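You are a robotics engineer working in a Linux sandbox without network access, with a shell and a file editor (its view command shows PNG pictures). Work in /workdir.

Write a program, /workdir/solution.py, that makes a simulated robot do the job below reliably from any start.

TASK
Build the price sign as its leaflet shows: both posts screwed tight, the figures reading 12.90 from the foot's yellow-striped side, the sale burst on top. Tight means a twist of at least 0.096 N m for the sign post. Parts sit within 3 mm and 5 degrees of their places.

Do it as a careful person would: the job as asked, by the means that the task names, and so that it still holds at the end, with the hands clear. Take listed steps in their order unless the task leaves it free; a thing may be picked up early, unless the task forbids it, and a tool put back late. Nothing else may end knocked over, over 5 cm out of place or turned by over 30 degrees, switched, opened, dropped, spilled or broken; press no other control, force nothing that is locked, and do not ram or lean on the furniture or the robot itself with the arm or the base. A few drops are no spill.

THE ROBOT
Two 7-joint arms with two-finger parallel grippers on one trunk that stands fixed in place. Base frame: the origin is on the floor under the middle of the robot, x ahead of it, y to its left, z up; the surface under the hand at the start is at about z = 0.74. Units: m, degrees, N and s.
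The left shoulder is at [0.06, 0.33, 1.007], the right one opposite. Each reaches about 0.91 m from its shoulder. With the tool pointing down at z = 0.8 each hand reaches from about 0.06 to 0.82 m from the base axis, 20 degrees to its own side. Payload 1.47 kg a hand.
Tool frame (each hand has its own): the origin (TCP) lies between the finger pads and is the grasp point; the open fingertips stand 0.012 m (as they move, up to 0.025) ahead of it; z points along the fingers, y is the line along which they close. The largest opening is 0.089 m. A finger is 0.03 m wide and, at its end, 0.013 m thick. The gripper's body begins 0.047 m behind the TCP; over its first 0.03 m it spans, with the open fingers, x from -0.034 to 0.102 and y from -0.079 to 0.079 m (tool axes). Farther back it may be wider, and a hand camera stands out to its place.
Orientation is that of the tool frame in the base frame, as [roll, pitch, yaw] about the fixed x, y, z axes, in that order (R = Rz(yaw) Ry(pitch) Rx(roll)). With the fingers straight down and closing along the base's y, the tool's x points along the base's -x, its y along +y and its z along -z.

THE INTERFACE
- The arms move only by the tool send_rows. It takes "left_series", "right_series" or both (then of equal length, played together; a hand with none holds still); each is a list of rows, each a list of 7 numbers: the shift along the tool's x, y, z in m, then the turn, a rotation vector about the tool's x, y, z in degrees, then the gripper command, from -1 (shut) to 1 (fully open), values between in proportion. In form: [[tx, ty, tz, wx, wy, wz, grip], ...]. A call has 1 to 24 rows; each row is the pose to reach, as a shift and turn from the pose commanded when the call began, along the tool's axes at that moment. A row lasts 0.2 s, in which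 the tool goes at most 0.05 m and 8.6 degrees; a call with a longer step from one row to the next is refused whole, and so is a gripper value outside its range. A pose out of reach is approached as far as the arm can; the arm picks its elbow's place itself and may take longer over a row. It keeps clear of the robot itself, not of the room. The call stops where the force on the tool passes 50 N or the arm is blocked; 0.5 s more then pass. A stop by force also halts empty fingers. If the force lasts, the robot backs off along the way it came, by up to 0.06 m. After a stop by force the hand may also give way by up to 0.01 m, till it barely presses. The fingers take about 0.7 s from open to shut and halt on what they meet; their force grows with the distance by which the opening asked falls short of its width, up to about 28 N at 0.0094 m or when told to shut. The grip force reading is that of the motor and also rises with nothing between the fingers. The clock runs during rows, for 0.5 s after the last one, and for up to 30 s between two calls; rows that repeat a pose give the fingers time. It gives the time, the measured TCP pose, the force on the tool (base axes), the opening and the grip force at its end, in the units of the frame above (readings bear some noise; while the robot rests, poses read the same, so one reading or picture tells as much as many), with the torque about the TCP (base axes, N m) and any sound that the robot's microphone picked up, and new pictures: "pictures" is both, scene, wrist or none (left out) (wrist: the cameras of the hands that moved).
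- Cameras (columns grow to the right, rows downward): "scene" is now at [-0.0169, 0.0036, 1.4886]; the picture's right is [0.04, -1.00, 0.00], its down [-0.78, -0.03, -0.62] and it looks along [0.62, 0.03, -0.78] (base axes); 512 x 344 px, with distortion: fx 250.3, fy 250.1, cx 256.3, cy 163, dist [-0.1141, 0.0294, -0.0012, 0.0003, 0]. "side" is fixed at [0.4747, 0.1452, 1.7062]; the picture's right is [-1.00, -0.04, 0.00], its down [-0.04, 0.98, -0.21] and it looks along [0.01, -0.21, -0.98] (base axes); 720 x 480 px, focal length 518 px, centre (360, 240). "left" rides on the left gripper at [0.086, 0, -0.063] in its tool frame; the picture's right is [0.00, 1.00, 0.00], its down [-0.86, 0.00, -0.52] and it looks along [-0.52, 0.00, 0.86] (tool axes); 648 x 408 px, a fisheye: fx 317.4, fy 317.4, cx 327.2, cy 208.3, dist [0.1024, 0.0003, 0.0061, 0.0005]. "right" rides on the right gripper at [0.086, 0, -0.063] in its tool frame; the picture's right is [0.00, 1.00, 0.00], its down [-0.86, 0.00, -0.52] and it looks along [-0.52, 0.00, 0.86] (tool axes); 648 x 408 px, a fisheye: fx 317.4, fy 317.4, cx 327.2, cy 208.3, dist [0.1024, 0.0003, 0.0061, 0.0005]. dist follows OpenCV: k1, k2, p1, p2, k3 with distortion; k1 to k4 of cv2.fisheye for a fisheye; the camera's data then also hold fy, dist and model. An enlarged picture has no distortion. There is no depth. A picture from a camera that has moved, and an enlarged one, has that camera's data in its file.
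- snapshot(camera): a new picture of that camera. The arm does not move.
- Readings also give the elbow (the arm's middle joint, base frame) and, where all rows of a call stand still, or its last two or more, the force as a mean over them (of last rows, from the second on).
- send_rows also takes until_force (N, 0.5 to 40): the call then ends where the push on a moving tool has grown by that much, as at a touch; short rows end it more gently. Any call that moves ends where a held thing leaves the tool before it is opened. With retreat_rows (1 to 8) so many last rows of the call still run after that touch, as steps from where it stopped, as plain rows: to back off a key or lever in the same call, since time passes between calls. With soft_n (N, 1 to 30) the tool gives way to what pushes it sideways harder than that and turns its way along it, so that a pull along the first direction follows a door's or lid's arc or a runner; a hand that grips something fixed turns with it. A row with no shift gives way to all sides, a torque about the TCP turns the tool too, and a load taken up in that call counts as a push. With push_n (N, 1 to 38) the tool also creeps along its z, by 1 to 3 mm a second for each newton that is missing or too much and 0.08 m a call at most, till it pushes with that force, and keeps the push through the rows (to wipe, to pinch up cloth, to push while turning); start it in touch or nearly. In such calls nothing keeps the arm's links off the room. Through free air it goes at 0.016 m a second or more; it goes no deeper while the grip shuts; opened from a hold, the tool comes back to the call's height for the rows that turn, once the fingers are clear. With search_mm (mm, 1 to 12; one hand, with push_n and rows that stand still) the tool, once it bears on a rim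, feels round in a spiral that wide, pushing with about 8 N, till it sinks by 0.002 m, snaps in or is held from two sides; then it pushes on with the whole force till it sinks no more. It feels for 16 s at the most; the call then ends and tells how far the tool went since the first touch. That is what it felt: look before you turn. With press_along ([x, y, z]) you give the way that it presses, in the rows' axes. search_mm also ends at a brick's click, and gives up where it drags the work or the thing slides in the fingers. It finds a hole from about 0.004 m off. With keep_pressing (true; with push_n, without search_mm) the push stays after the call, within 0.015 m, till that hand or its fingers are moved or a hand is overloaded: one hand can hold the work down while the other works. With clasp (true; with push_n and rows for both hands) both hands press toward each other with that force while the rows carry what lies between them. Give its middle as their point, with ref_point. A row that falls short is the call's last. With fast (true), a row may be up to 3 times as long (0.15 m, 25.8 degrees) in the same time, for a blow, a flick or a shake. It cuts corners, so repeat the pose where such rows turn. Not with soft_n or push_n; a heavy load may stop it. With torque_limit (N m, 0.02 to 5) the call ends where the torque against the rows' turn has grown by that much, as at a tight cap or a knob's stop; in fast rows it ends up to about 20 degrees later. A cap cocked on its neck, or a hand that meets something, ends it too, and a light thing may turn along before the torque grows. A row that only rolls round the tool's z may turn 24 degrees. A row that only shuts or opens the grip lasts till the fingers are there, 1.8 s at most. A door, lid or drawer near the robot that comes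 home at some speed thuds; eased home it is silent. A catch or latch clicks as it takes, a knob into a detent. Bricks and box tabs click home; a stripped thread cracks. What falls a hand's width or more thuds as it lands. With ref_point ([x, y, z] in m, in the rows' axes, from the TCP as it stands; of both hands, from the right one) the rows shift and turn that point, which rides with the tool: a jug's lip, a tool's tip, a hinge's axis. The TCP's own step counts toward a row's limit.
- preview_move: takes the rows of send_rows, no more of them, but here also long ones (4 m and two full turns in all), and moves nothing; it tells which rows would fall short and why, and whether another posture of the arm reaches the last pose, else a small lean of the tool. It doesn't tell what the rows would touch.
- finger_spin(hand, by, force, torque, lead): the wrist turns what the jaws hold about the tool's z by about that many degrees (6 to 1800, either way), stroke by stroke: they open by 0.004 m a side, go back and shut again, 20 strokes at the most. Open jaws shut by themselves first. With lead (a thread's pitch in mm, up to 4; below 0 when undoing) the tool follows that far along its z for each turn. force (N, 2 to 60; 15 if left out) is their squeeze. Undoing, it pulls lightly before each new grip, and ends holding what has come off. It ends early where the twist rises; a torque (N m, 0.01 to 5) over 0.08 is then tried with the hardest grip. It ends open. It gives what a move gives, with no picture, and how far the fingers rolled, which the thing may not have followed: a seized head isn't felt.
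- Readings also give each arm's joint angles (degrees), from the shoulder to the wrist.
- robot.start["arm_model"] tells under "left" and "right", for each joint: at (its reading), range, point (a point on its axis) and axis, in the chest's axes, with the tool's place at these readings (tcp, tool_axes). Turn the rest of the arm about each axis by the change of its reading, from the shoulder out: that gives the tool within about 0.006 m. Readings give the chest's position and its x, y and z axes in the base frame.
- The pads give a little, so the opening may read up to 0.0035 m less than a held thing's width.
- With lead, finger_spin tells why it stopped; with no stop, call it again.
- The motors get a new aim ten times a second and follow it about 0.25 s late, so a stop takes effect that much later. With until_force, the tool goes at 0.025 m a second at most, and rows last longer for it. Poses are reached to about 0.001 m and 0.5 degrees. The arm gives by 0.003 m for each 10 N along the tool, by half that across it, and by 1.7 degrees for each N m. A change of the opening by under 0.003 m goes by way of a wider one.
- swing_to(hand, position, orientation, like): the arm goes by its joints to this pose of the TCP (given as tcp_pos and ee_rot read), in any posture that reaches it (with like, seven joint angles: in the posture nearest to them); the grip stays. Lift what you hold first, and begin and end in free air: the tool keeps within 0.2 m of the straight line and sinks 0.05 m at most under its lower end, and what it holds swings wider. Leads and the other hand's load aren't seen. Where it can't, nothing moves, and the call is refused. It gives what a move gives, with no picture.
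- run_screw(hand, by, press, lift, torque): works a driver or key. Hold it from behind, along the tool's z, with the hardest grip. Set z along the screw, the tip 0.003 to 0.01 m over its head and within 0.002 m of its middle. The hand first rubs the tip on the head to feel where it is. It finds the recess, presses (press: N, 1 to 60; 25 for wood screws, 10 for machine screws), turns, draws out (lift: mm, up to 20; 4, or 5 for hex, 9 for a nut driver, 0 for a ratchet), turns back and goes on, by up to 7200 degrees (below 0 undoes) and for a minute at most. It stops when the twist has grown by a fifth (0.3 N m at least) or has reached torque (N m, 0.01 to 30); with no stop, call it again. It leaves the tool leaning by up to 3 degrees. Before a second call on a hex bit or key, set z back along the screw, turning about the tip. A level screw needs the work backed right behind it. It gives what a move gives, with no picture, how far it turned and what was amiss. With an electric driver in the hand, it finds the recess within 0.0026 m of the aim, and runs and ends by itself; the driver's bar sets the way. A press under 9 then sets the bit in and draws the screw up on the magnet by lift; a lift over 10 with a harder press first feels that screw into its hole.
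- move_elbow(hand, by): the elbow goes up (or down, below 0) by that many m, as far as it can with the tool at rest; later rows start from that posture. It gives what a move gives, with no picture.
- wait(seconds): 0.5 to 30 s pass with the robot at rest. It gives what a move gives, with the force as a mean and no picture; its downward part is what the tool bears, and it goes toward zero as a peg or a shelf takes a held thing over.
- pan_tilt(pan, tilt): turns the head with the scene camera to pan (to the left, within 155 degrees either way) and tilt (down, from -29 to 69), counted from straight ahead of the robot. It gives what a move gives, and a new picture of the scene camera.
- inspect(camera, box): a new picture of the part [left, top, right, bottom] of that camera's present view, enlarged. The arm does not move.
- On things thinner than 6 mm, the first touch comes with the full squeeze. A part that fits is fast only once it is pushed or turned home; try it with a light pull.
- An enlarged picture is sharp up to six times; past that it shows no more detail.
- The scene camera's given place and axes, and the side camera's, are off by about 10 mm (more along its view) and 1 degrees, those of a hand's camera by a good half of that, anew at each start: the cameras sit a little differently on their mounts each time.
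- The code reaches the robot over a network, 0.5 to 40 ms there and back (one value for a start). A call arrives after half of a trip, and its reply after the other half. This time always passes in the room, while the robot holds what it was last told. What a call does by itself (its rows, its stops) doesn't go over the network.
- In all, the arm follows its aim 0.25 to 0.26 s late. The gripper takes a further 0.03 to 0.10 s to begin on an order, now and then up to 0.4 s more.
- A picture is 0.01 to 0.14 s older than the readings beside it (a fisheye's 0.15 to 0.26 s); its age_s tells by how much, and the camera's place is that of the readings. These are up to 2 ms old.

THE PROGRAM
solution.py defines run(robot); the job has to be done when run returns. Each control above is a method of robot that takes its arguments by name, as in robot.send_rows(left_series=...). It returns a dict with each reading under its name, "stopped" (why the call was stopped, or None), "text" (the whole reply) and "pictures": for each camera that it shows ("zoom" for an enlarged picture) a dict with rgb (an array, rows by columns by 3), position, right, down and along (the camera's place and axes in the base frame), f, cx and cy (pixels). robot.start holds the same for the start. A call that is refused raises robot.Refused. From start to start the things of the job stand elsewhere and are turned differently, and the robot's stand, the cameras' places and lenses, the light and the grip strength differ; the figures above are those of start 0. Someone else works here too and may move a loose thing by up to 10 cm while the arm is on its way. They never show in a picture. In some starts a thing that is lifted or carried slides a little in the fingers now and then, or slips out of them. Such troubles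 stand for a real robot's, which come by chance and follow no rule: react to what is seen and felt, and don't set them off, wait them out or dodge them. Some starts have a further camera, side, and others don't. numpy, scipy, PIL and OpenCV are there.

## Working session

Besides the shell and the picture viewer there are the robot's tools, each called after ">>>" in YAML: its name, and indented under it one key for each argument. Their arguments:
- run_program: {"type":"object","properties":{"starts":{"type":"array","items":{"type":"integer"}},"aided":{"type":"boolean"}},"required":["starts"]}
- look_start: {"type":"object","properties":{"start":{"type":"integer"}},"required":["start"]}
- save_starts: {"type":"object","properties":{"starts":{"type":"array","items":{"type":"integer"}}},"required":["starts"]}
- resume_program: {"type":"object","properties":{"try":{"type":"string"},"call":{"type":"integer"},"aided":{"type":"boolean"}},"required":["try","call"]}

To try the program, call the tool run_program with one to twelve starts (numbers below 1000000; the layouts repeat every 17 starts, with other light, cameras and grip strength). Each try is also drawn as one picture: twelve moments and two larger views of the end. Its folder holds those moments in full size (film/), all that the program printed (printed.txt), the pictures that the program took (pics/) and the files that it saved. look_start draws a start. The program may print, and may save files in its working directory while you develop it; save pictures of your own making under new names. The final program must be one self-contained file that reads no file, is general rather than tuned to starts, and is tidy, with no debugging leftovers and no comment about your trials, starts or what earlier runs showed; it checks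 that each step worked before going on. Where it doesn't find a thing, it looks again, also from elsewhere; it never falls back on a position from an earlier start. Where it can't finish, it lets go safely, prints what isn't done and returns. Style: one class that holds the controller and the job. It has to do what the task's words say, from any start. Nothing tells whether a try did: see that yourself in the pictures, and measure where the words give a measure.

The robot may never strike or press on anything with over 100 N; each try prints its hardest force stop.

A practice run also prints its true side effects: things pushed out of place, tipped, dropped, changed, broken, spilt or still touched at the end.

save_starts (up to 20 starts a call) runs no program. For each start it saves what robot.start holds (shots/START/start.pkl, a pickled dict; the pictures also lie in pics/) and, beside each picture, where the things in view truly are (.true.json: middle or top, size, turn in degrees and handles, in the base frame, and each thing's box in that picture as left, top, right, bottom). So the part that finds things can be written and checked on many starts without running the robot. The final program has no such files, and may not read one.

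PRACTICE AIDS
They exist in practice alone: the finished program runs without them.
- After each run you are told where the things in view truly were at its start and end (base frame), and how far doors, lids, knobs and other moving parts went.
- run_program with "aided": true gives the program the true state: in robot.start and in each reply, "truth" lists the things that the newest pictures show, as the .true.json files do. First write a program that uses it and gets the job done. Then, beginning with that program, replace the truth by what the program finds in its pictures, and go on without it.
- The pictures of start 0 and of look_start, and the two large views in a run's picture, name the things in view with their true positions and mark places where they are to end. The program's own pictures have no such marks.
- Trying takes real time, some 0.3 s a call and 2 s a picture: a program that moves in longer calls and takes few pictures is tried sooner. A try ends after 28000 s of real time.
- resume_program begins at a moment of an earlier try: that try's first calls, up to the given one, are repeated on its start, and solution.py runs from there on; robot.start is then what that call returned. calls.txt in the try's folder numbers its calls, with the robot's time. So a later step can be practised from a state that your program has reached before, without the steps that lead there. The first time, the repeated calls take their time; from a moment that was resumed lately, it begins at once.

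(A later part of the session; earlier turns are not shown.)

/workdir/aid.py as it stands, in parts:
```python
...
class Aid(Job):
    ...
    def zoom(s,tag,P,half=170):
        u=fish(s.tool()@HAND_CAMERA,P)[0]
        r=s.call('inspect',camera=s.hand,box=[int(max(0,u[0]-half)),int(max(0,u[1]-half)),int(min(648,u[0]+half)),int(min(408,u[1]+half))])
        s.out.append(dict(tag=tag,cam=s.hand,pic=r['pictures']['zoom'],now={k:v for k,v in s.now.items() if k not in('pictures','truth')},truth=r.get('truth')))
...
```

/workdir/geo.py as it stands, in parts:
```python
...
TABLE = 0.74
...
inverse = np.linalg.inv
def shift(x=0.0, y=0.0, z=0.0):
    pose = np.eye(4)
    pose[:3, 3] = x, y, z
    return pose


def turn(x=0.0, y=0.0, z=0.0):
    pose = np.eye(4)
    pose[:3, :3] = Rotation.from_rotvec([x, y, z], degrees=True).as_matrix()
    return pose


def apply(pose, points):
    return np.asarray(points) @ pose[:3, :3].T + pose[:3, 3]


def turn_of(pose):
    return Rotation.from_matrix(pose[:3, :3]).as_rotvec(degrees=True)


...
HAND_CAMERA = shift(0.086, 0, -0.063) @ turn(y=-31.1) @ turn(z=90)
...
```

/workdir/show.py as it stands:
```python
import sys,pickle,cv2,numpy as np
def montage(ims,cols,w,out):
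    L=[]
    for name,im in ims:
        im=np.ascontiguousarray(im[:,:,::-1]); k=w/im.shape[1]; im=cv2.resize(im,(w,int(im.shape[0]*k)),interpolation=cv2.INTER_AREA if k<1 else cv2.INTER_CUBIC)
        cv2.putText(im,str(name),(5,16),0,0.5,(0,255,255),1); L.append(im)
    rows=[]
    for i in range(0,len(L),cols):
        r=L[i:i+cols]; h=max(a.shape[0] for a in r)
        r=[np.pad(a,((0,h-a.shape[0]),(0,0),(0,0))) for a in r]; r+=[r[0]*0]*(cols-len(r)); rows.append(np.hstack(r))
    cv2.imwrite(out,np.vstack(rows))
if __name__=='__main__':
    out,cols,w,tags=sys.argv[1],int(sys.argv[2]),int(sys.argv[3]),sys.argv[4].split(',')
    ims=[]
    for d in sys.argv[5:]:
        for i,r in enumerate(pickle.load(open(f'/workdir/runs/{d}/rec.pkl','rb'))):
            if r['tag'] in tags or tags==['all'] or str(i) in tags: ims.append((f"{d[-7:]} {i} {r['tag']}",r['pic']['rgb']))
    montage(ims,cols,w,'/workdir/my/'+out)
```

View /workdir/start0/pics/000_scene.png

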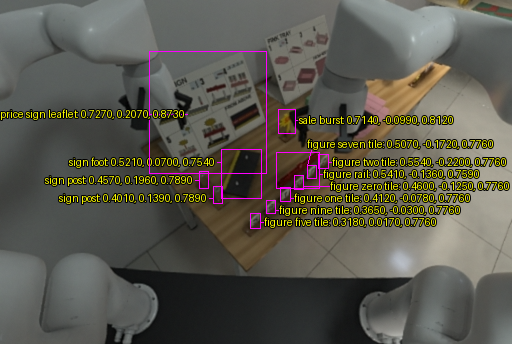

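```bash
cd /workdir; ls runs | head -100; cat /tmp/dims.py | head -60; python3 - <<'E'
import pickle,glob
for d in sorted(glob.glob('runs/*/rec.pkl')):
    R=pickle.load(open(d,'rb')); print(d,len(R),sorted(set(r['tag'] for r in R)))
E
du -sh runs; df -h /workdir | tail -1; free -g
```

```text
002_start0
003_start0
004_start0
005_start0
006_start0
007_start0
008_start1
008_start13
009_start17
009_start18
009_start22
009_start23
009_start30
009_start33
010_start16
011_start0
011_start2
011_start3
012_start35
012_start38
012_start39
012_start40
012_start41
012_start42
012_start43
012_start44
012_start45
012_start46
012_start48
012_start50
013_start0
013_start38
013_start39
013_start43
013_start45
import sys; sys.path.insert(0,'/workdir')
from vis import *
import pickle,glob
from show import montage
np.set_printoptions(precision=2,suppress=True,linewidth=220)
def tool(now,h):
    p=shift(*now[h+'_tcp_pos']); p[:3,:3]=Rotation.from_euler('xyz',now[h+'_ee_rot'],degrees=True).as_matrix(); return p
names='fL fW fH sL sIn sOut sTop sBot rL rW rH kL kW kH k1 k2 cL cW cH tW tT tH tPitch'.split()
D0=np.array([200,90,16,190,33,45.4,16.5,5, 204,22,18,43,11.5,32,34,79,19,12,39, 36,4.5,64,67.])
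def shapes(D):
    d=dict(zip(names,D/1000)); g=Record(**d)
    foot=[('grey',[block(g.fL,g.fW,(0,g.fH))],.005),('yellow',[block(g.sL,g.sOut-g.sIn,(g.sBot,g.sTop),(0,-(g.sOut+g.sIn)/2))],-1)]
    rail=[('red',[block(g.rL,g.rW,(0,g.rH)),block(g.cL,g.cW,(g.rH,g.cH))]+[block(g.kL,g.kW,(g.rH,g.kH),(x,0)) for x in(-g.k2,-g.k1,g.k1,g.k2)],-1)]
    rack=[('grey',[block(g.tW,g.tT,(.035,g.tH),(g.tPitch*(i-2),0)) for i in range(6)],.04)]
    return [foot,rail,rack]
FING=[block(.034,.03,(-.06,.014),(0,s*.058)) for s in(-1,1)]
ims=[]
mode=sys.argv[1]
for run in sorted(glob.glob('/workdir/runs/009_*')):
    R=pickle.load(open(run+'/rec.pkl','rb')); T={t['name']:t for r in R for t in r['truth']}
    P0=[shift(*T[n]['centre'][:2],.74)@turn(z=T[n]['yaw']) for n in('sign foot','figure rail','figure one tile')]
    V=[]
    for r in R:
        if r['cam']=='scene': continue
        v=as_view(r['pic'],None); v.tool=tool(r['now'],r['cam']); v.h=int(r['cam']=='left'); V.append(v)
        if mode!='tcp':
            p=r['pic']; A=Rotation.from_matrix(np.array([p['right'],p['down'],p['along']]).T).as_matrix()
            C=shift(*p['position']); C[:3,:3]=A; t=C@inverse(HAND_CAMERA)
            if mode=='pic': v.tool=t
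            else: v.tool[:3,:3]=t[:3,:3]
    # mounts 12, bias 3, poses 18, dims
    sp=np.r_[[8,8,8,1,1,1]*2,[2,2,2],[3,3,2,.01,.01,1.5]*3,[1.]*len(D0)]; sp[15+17]=.3; sp[33+1]=.01;sp[33+21]=.01
    x=np.zeros(len(sp))
    def cam(v,x): return shift(*x[12:15]/1000*v.h)@v.tool@HAND_CAMERA@nudge(x[6*v.h:6*v.h+6])
    for reach,scale in((30,6),(14,3),(6,1),(3,.6),(3,.5)):
        S=shapes(D0+x[33:]); O=[]
        for v in V:
            v.camera=cam(v,x)
            for k in range(3):
                o,e=outline(v,P0[k]@nudge(x[15+6*k:21+6*k]),S[k],reach,[apply(v.tool,f) for f in FING])
                if len(o)>5: O.append((v,k,o))
        def res(x,split=False):
            S=shapes(D0+x[33:]); out=[]; PP=[P0[k]@nudge(x[15+6*k:21+6*k]) for k in range(3)]
            AL=[np.array([np.array((l[1]*6)[:6]) for l in s]) for s in S]
            for v,k,o in O:
                i=o[:,7:11].astype(int).T; t=o[:,11:]; P=AL[k][i[0],i[1],i[2]]*(1-t)+AL[k][i[0],i[1],i[3]]*t
                out.append(((project(v,apply(PP[k],P),cam(v,x))-o[:,3:5])*o[:,5:7]).sum(1))
            return out if split else np.concatenate(out)
        s2=sp.copy()
        if reach>10: s2[33:]=.05
        x,sd=robust_solve(res,s2,scale,x)
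    r=res(x,True)
    print(run[-7:],'R',x[:6],'L',x[6:12],'bias',x[12:15],'med',[np.median(abs(np.concatenate([a for a,o in zip(r,O) if o[1]==k]))).round(2) for k in range(3)])
    pickle.dump(x,open(run+'/cal.pkl','wb'))
    print('   poses',x[15:33].reshape(3,6)[:,[0,1,2,5]].ravel())
    print('   ',' '.join(f'{n}={d:.1f}' for n,d in zip(names,D0+x[33:])))
    if '30' in run[-2:]:
        for v in V:
            im=v.rgb.astype(np.uint8).copy()
            for (vv,k,o),rr in zip(O,r):
runs/009_start17/rec.pkl 19 ['burst', 'burstback', 'foot', 'posts', 'rack', 'rail', 'scene', 'scenezoom']
runs/009_start18/rec.pkl 18 ['burst', 'burstback', 'foot', 'posts', 'rack', 'rail', 'scene', 'scenezoom']
runs/009_start22/rec.pkl 18 ['burst', 'burstback', 'foot', 'posts', 'rack', 'rail', 'scene', 'scenezoom']
runs/009_start23/rec.pkl 19 ['burst', 'burstback', 'foot', 'posts', 'rack', 'rail', 'scene', 'scenezoom']
runs/009_start30/rec.pkl 19 ['burst', 'burstback', 'foot', 'posts', 'rack', 'rail', 'scene', 'scenezoom']
runs/009_start33/rec.pkl 18 ['burst', 'burstback', 'foot', 'posts', 'rack', 'rail', 'scene', 'scenezoom']
runs/010_start16/rec.pkl 13 ['a', 'g', 'scene']
runs/011_start0/rec.pkl 41 ['after', 'hover', 'lifted', 'pick', 'put', 'scene']
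runs/011_start2/rec.pkl 41 ['after', 'hover', 'lifted', 'pick', 'put', 'scene']
runs/011_start3/rec.pkl 41 ['after', 'hover', 'lifted', 'pick', 'put', 'scene']
runs/012_start35/rec.pkl 43 ['after', 'hover', 'lifted', 'pick', 'pull', 'pulled', 'put', 'scene']
runs/012_start38/rec.pkl 48 ['after', 'hover', 'lifted', 'pick', 'pull', 'pulled', 'put', 'scene']
runs/012_start39/rec.pkl 5 ['hover', 'lifted', 'lost', 'pick', 'scene']
runs/012_start40/rec.pkl 41 ['after', 'hover', 'lifted', 'pick', 'put', 'scene']
runs/012_start41/rec.pkl 43 ['after', 'hover', 'lifted', 'pick', 'pull', 'pulled', 'put', 'scene']
runs/012_start42/rec.pkl 46 ['after', 'hover', 'lifted', 'pick', 'put', 'scene']
runs/012_start43/rec.pkl 5 ['hover', 'lifted', 'lost', 'pick', 'scene']
runs/012_start44/rec.pkl 43 ['after', 'hover', 'lifted', 'pick', 'pull', 'pulled', 'put', 'scene']
runs/012_start45/rec.pkl 12 ['after', 'hover', 'lifted', 'lost', 'pick', 'pull', 'pulled', 'put', 'scene']
runs/012_start46/rec.pkl 13 ['after', 'hover', 'lifted', 'pick', 'put', 'scene']
runs/012_start48/rec.pkl 43 ['after', 'hover', 'lifted', 'pick', 'pull', 'pulled', 'put', 'scene']
runs/012_start50/rec.pkl 48 ['after', 'hover', 'lifted', 'pick', 'pull', 'pulled', 'put', 'scene']
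1.3G	runs
/dev/vda        252G  2.7G   79G   4% /
               total        used        free      shared  buff/cache   available
Mem:               3           0           2           0           0           3
Swap:              0           0           0
```

```bash
cd /workdir; python3 show.py a.png 3 620 scene 012_start35 012_start38 012_start39 012_start40 012_start41 012_start42; python3 show.py b.png 5 380 all 012_start40
```

```text
(no output)
```

View /workdir/my/a.png

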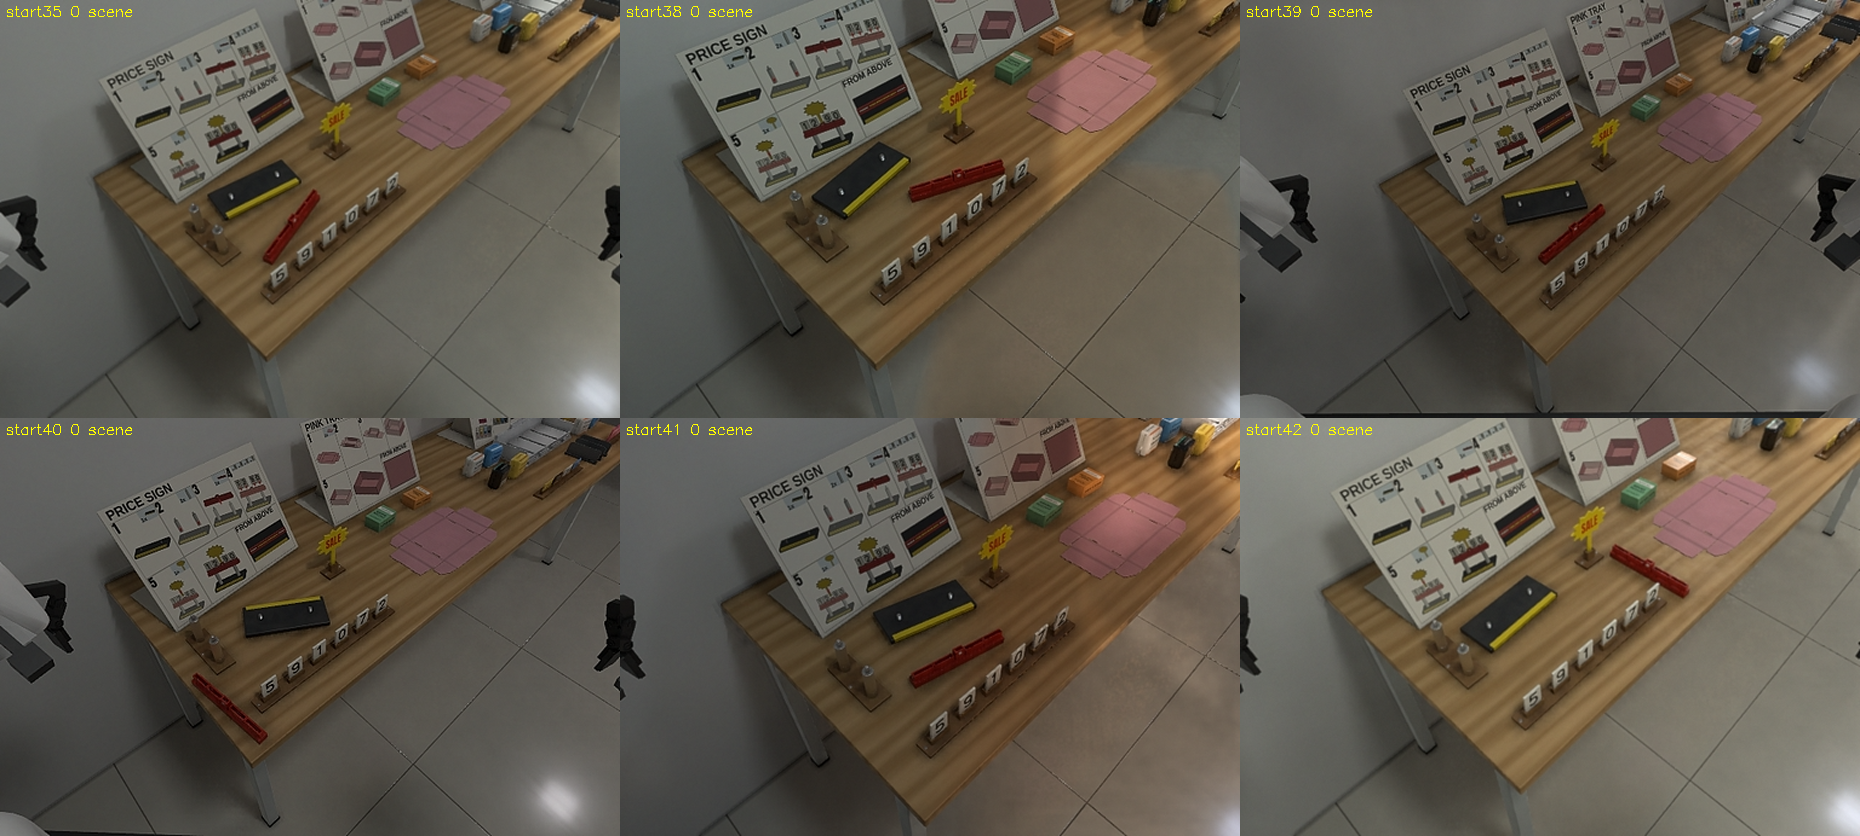

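View /workdir/my/b.png

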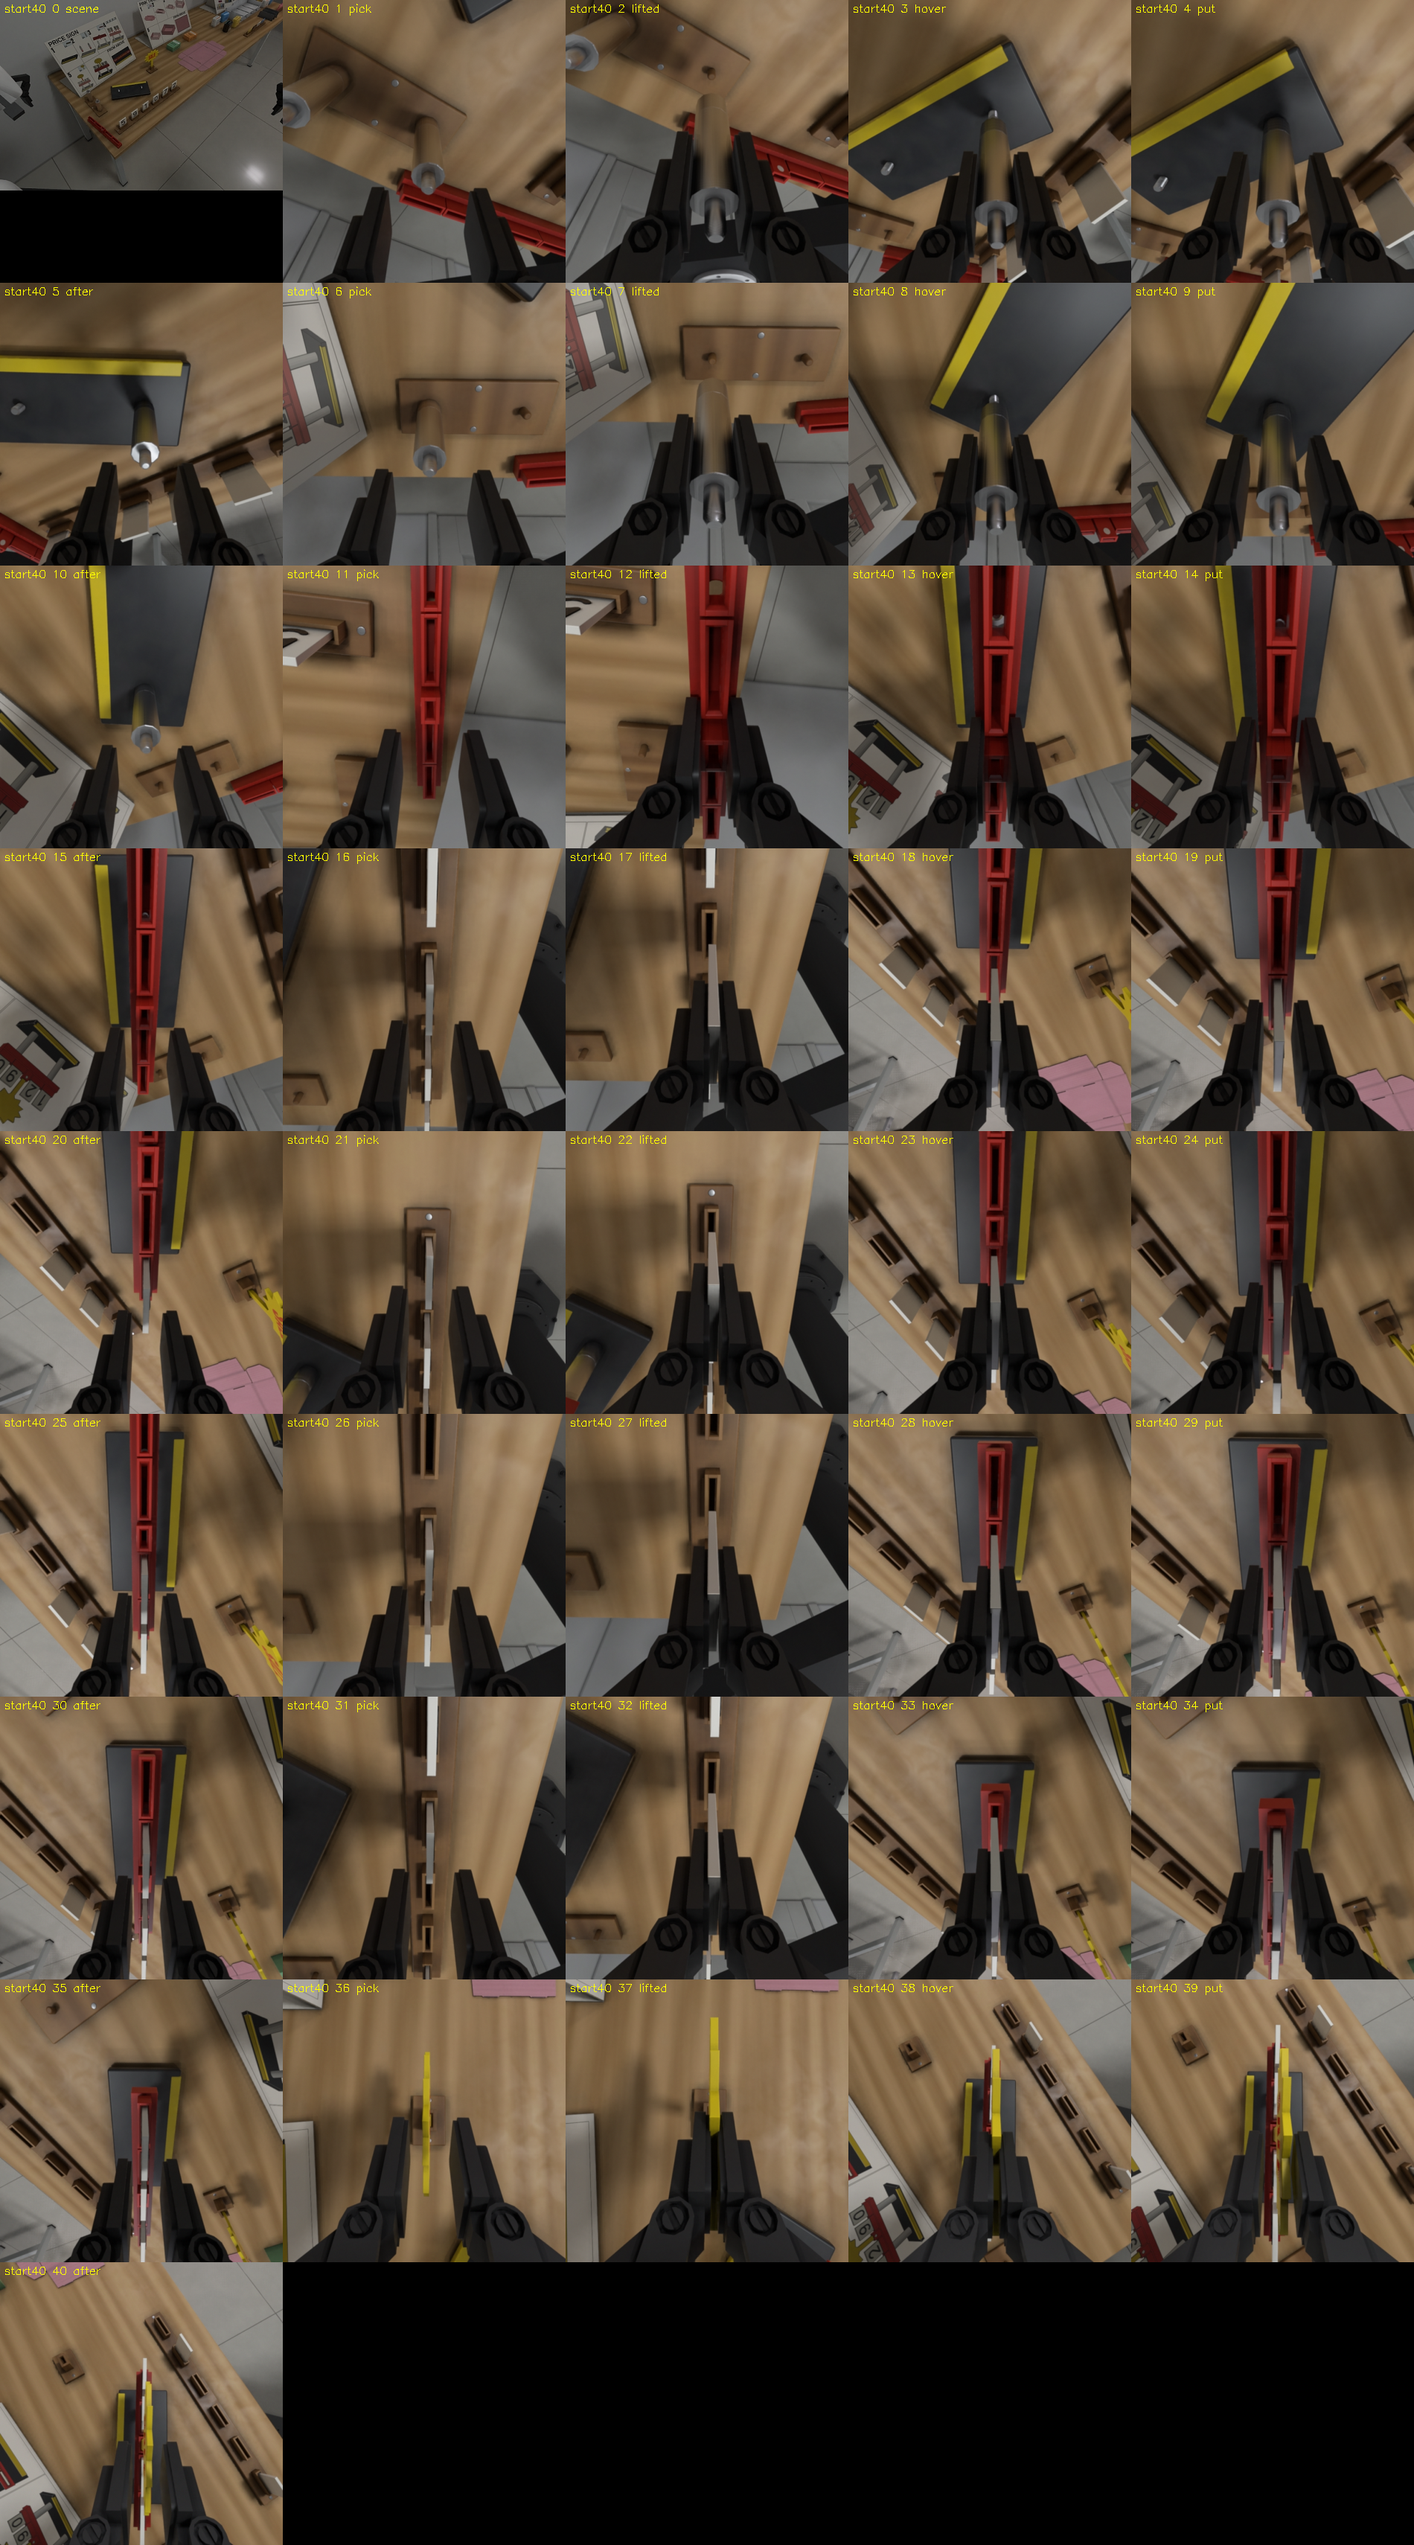

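```bash
cd /workdir; python3 show.py a.png 5 380 burst,burstback,foot,posts,rack,rail 009_start30; python3 - <<'E'
import pickle
R=pickle.load(open('/workdir/runs/009_start30/rec.pkl','rb'))
for r in R[:6]: print(r['tag'],r['cam'],r['pic']['rgb'].shape,r['pic']['f'],r['pic']['cx'],r['pic']['cy'],[k for k in r['pic']])
print(R[1]['truth'])
E
ls runs/012_start39/pics runs/013_start39/pics | head -50; cat runs/013_start39/log.txt | cut -c1-220 | tail -30
```

```text
scene scene (344, 512, 3) 246.3 256.3 163.0 ['position', 'right', 'down', 'along', 'f', 'cx', 'cy', 'fy', 'dist', 'model', 'age_s', 'rgb']
scenezoom scene (346, 512, 3) 468.6 257.7 188.5 ['position', 'right', 'down', 'along', 'f', 'cx', 'cy', 'age_s', 'rgb']
rack right (648, 648, 3) 727.7 321.7 316.7 ['position', 'right', 'down', 'along', 'f', 'cx', 'cy', 'age_s', 'rgb']
rack right (648, 648, 3) 728.5 324.3 327.3 ['position', 'right', 'down', 'along', 'f', 'cx', 'cy', 'age_s', 'rgb']
rack right (648, 648, 3) 728.9 324.5 322.0 ['position', 'right', 'down', 'along', 'f', 'cx', 'cy', 'age_s', 'rgb']
rack right (648, 648, 3) 728.1 329.7 330.0 ['position', 'right', 'down', 'along', 'f', 'cx', 'cy', 'age_s', 'rgb']
[{'name': 'sign foot', 'centre': [0.575, 0.06, 0.754], 'size': [0.2, 0.09, 0.029], 'yaw': -50.0, 'tilt': 0, 'foot_top_z': [0.74, 0.769]}, {'name': 'figure rail', 'centre': [0.586, -0.132, 0.759], 'size': [0.204, 0.022, 0.039], 'yaw': 144.0, 'tilt': 0, 'foot_top_z': [0.74, 0.779]}, {'name': 'figure one tile', 'centre': [0.412, -0.078, 0.776], 'size': [0.036, 0.005, 0.056], 'yaw': -45.0, 'tilt': 0, 'foot_top_z': [0.748, 0.804]}, {'name': 'figure two tile', 'centre': [0.554, -0.22, 0.776], 'size': [0.036, 0.005, 0.056], 'yaw': -45.0, 'tilt': 0, 'foot_top_z': [0.748, 0.804]}, {'name': 'figure nine tile', 'centre':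 [0.365, -0.03, 0.776], 'size': [0.036, 0.005, 0.056], 'yaw': -45.0, 'tilt': 0, 'foot_top_z': [0.748, 0.804]}, {'name': 'figure zero tile', 'centre': [0.46, -0.125, 0.776], 'size': [0.036, 0.005, 0.056], 'yaw': -45.0, 'tilt': 0, 'foot_top_z': [0.748, 0.804]}, {'name': 'sale burst', 'centre': [0.714, -0.099, 0.812], 'size': [0.112, 0.004, 0.129], 'yaw': -45.0, 'tilt': 2, 'foot_top_z': [0.748, 0.877]}, {'name': 'sign post', 'centre': [0.401, 0.139, 0.789], 'size': [0.02, 0.02, 0.083], 'yaw': -45.0, 'tilt': 0, 'foot_top_z': [0.748, 0.831]}, {'name': 'sign post', 'centre': [0.457, 0.196, 0.789], 'size': [0.02, 0.02, 0.083], 'yaw': -45.0, 'tilt': 0, 'foot_top_z': [0.748, 0.831]}, {'name': 'figure seven tile', 'centre': [0.507, -0.172, 0.776], 'size': [0.036, 0.005, 0.056], 'yaw': -45.0, 'tilt': 0, 'foot_top_z': [0.748, 0.804]}]
runs/012_start39/pics:
000_left.json
000_left.png
000_right.json
000_right.png
000_scene.json
000_scene.png
000_side.json
000_side.png
005_scene.json
005_scene.png
006_zoom.json
006_zoom.png
012_zoom.json
012_zoom.png
018_zoom.json
018_zoom.png
027_zoom.json
027_zoom.png
028_zoom.json
028_zoom.png
032_zoom.json
032_zoom.png

runs/013_start39/pics:
000_left.json
000_left.png
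000_right.json
000_right.png
000_scene.json
000_scene.png
000_side.json
000_side.png
005_scene.json
005_scene.png
006_zoom.json
006_zoom.png
021_left.json
021_left.png
025_left.json
025_left.png
045_left.json
045_left.png
049_left.json
049_left.png
065_left.json
065_left.png
069_left.json
069_left.png
086_left.json
173   ! send_rows ["stopped in row 15 (left hand): the force on the tool changed by as much as was asked; the commanded pose now lies on the row's line, as far along as the tool got"]
173 touch 12.7
176   ! send_rows ['the left tool went since the first touch: [0.0, 0.0002, -0.0128]', 'stopped in row 2 (left hand): it sank and bears again, or is held from two sides; the commanded pose is now the measured one']
176 searched -0.1
180 travel (0, 0.04) 0.036
193 lifted post [0.47, 0.138, 0.86] -45.0 0 [0.818, 0.901] off [-0.3  0.1  0.3] 0 
197 carried post [0.471, 0.138, 0.859] -45.0 0 [0.817, 0.9] off [-0.2  0.1  0.2] 0 
197 w l [0.4714, 0.1384, 0.8623] [179.9, -0.1, 14.9] F [-0.1, -0.2, -1.1] M [0.0, 0.01, -0.02] w 0.02 27.8
202   ! send_rows ["stopped in row 19 (left hand): the force on the tool changed by as much as was asked; the commanded pose now lies on the row's line, as far along as the tool got"]
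202 touch -0.1
206 travel (0.04, 0) 0.034
219 lifted one [0.483, -0.077, 0.848] -45.0 0 [0.82, 0.876] off [-0.2  0.6 -0.2] 0 
223 carried one [0.483, -0.077, 0.847] -45.0 1 [0.819, 0.875] off [-0.2  0.8  0.2] 0 
223 w l [0.4826, -0.0778, 0.8615] [-179.6, -0.5, -45.4] F [0.0, -0.1, 0.1] M [-0.01, 0.02, 0.01] w 0.0049 26.6
228   ! send_rows ["stopped in row 19 (left hand): the force on the tool changed by as much as was asked; the commanded pose now lies on the row's line, as far along as the tool got"]
228 touch -1.1
232 travel (0, 0.04) 0.035
244 lifted post [0.529, 0.196, 0.86] -45.0 0 [0.819, 0.902] off [-0.2  0.4 -0.2] 0 
248 carried post [0.529, 0.196, 0.861] -45.0 1 [0.819, 0.902] off [0.5 0.1 0.2] 0 
248 w l [0.5286, 0.1961, 0.8642] [179.9, -0.5, 14.9] F [0.2, 0.4, -0.5] M [0.0, -0.02, 0.03] w 0.0201 28.1
254   ! send_rows ["stopped in row 19 (left hand): the force on the tool changed by as much as was asked; the commanded pose now lies on the row's line, as far along as the tool got"]
254 touch -0.1
257 travel (0.04, 0) 0.028
268 lifted burst [0.785, -0.099, 0.882] -45.0 0 [0.817, 0.946] off [ 1.  -1.6 -0.1] 0 
272 carried burst [0.784, -0.099, 0.876] -45.0 1 [0.811, 0.942] off [ 0.6 -0.6 -5.5] 1 <<<<<
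272 w l [0.7722, -0.0876, 0.9307] [179.8, -40.2, -45.3] F [0.6, 0.0, 0.1] M [0.01, 0.0, -0.01] w 0.0041 25.5
278   ! send_rows ["stopped in row 10 (left hand): the force on the tool changed by as much as was asked; the commanded pose now lies on the row's line, as far along as the tool got"]
278 touch 29.8
283   ! send_rows ['the left tool went since the first touch: [-0.0022, -0.0022, -0.0243]', 'stopped in row 2 (left hand): it sank and bears again, or is held from two sides; the commanded pose is now the measured one']
283 searched 5.5
```

View /workdir/my/a.png

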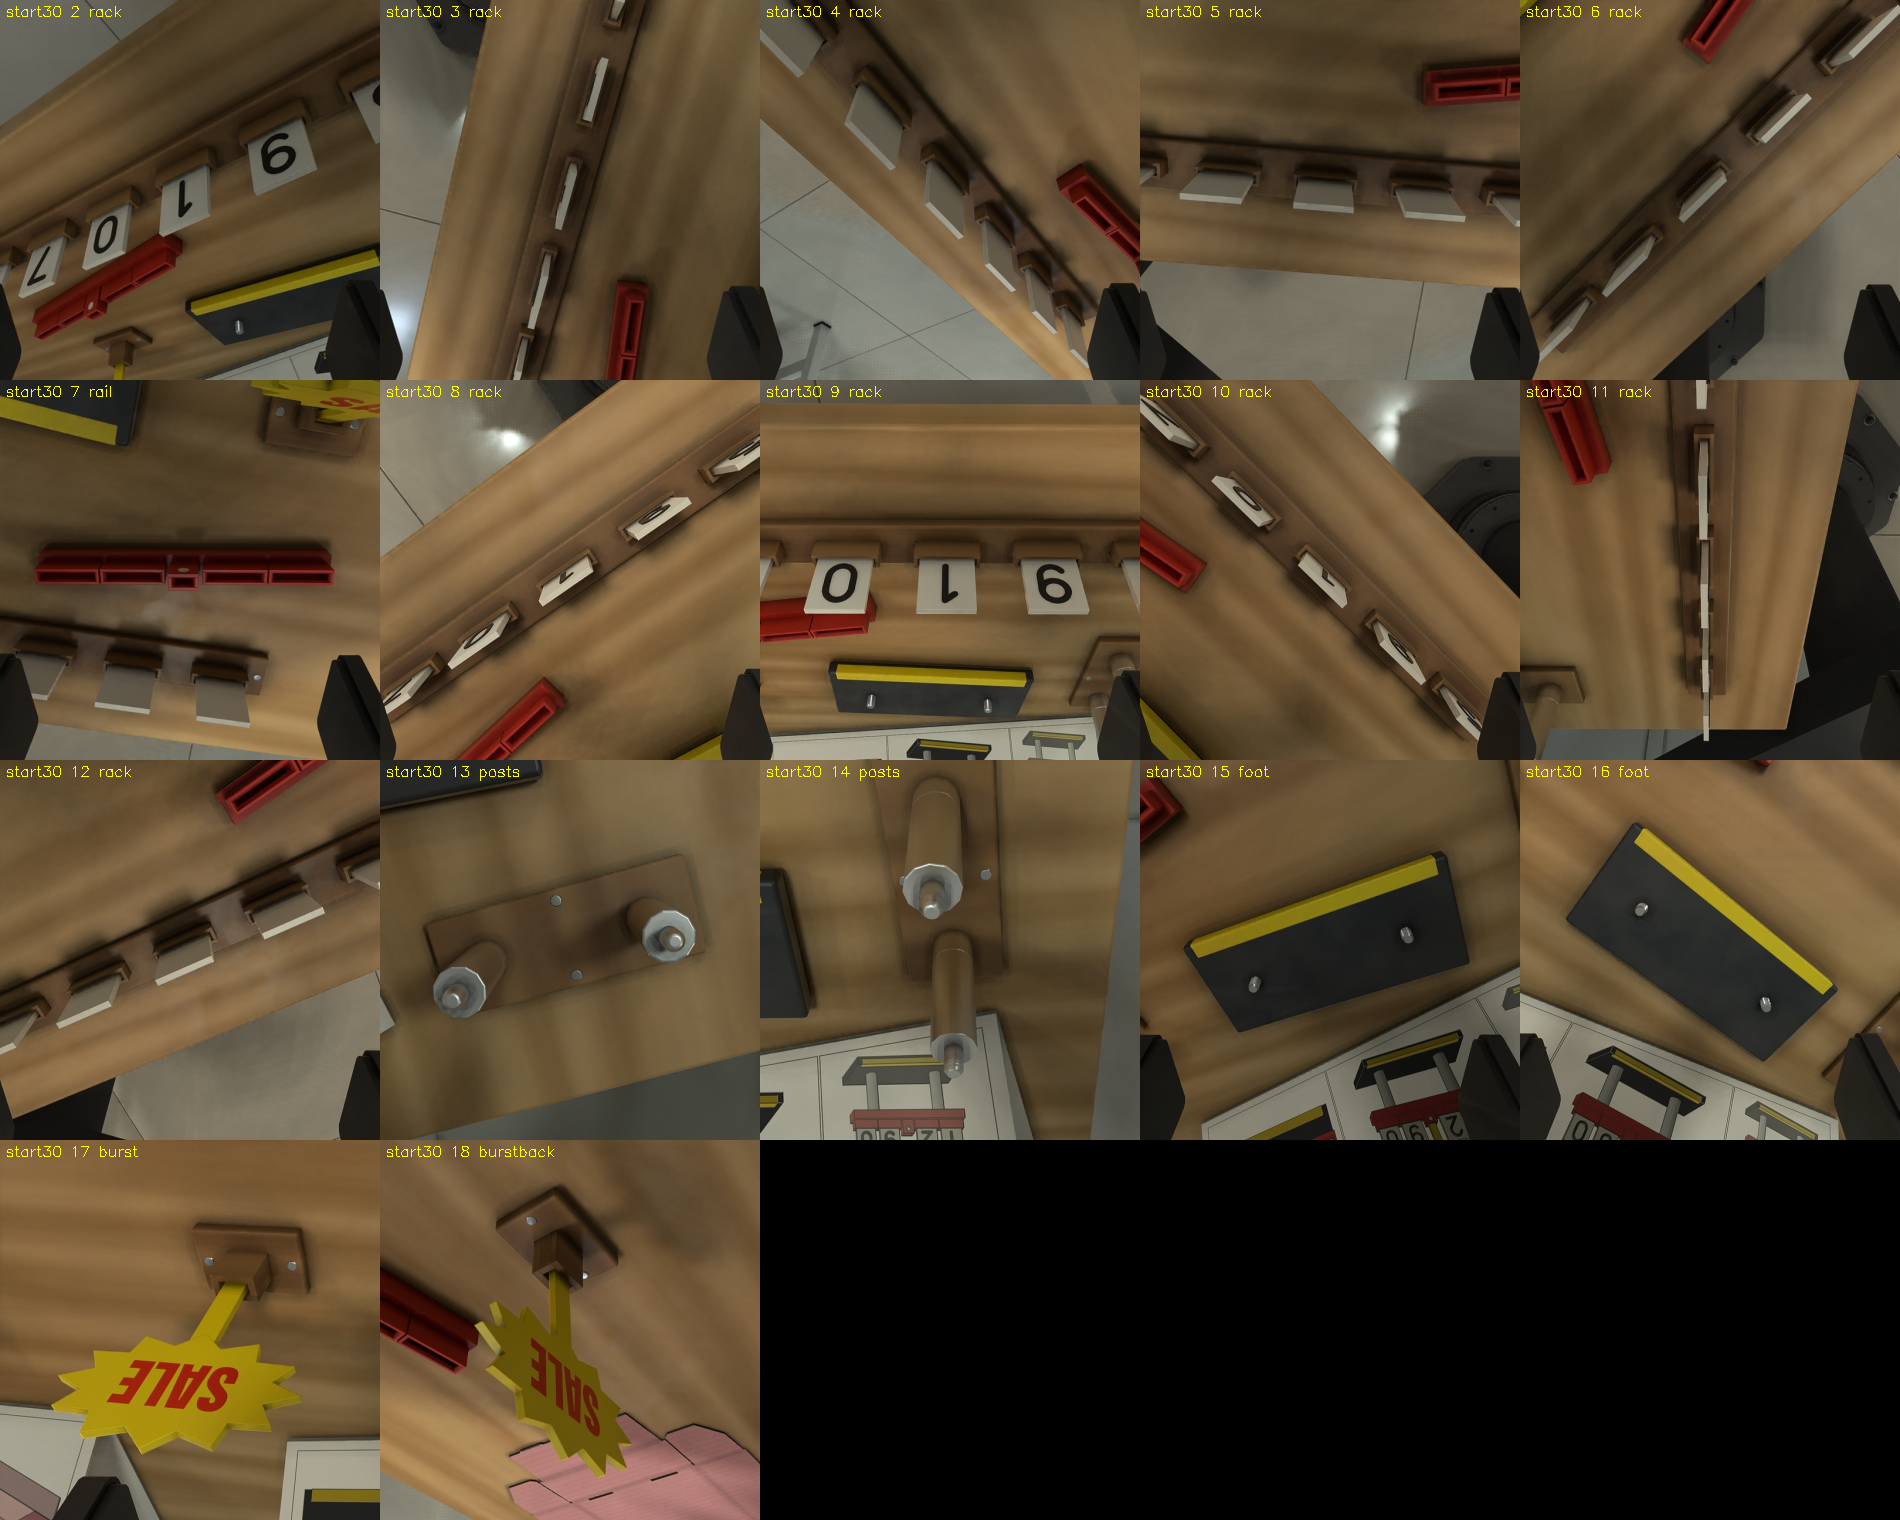

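```bash
cd /workdir; cat > /tmp/t.py <<'E'
import sys; sys.path.insert(0,'/workdir')
from geo import *
import pickle
from show import montage
np.set_printoptions(precision=3,suppress=True,linewidth=200)
def tool(now,h):
    p=shift(*now[h+'_tcp_pos']); p[:3,:3]=Rotation.from_euler('xyz',now[h+'_ee_rot'],degrees=True).as_matrix(); return p
def cam(p):
    C=shift(*p['position']); C[:3,:3]=Rotation.from_matrix(np.array([p['right'],p['down'],p['along']]).T).as_matrix(); return C
R=pickle.load(open('runs/012_start40/rec.pkl','rb'))
for r in R[1:6]:
    d=inverse(tool(r['now'],r['cam'])@HAND_CAMERA)@cam(r['pic']); print(d[:3,3],turn_of(d),r['pic']['cx'],r['pic']['cy'],r['pic']['f'],r['pic']['along'])
ims=[]
for s in (35,38,40,41):
    r=pickle.load(open(f'runs/012_start{s}/rec.pkl','rb'))[0]; T={t['name']:t for t in r['truth']}; L=T['price sign leaflet']; print(L, r['pic']['position'], r['pic']['along'],r['pic']['cx'],r['pic']['cy'])
    P=shift(*L['centre'][:2],TABLE)@turn(z=L['yaw'])@shift(y=-.0965)@turn(x=-27)
    x,z=np.meshgrid(np.arange(-.3,.3,.001),np.arange(.35,-.1,-.001)); q=apply(inverse(cam(r['pic']))@P,np.dstack([x,0*x,z]))
    u=(r['pic']['f']*q[...,:2]/q[...,2:]+(r['pic']['cx'],r['pic']['cy'])).astype(np.float32)
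    im=cv2.remap(r['pic']['rgb'],u[...,0],u[...,1],1)
    im[::50,::4]=(0,255,255); im[::4,::50]=(0,255,255); ims.append((s,im))
for s in (39,43,45):
    R=pickle.load(open(f'runs/012_start{s}/rec.pkl','rb')); ims.append((s,R[-1]['pic']['rgb']))
    import glob; ims.append((s,cv2.imread(sorted(glob.glob(f'runs/012_start{s}/pics/*zoom.png'))[-1])[:,:,::-1]))
montage(ims,4,480,'my/a.png')
E
python3 /tmp/t.py; grep -h "finger_spin" runs/012_start40/log.txt | cut -c1-600; grep -h "search\|felt\|sank" runs/012_*/log.txt runs/013_*/log.txt | grep -o "stopped in row.*" | sed 's/row [0-9]*//; s/left\|right//' | sort | uniq -c
```

```text
[ 0.001  0.    -0.   ] [-0.064 -0.044 -0.027] 319.9 350.6 517.7 [-0.497  0.134 -0.858]
[0.001 0.    0.   ] [-0.063 -0.032 -0.024] 324.3 226.4 508.2 [-0.5    0.135 -0.856]
[ 0.     0.001 -0.   ] [-0.065  0.045  0.001] 324.2 281.3 445.7 [-0.492  0.14  -0.859]
[ 0.     0.001 -0.   ] [-0.068 -0.017  0.061] 324.2 281.3 445.7 [-0.5    0.145 -0.854]
[-0.     0.001 -0.   ] [-0.032 -0.036 -0.05 ] 324.2 344.8 445.4 [-0.51  -0.139 -0.849]
112   ! finger_spin ['fingers rolled: 1068.0', 'strokes: 9', 'stopped: the twist at the wrist rose to the torque asked for']
226   ! finger_spin ['fingers rolled: 1066.0', 'strokes: 8', 'stopped: the twist at the wrist rose to the torque asked for']
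     19 stopped in  ( hand): it sank and bears again, or is held from two sides; the commanded pose is now the measured one']Traceback (most recent call last):
  File "/tmp/t.py", line 15, in <module>
    r=pickle.load(open(f'runs/012_start{s}/rec.pkl','rb'))[0]; T={t['name']:t for t in r['truth']}; L=T['price sign leaflet']; print(L, r['pic']['position'], r['pic']['along'],r['pic']['cx'],r['pic']['cy'])
                                                                                                      ~^^^^^^^^^^^^^^^^^^^^^^
KeyError: 'price sign leaflet'
```

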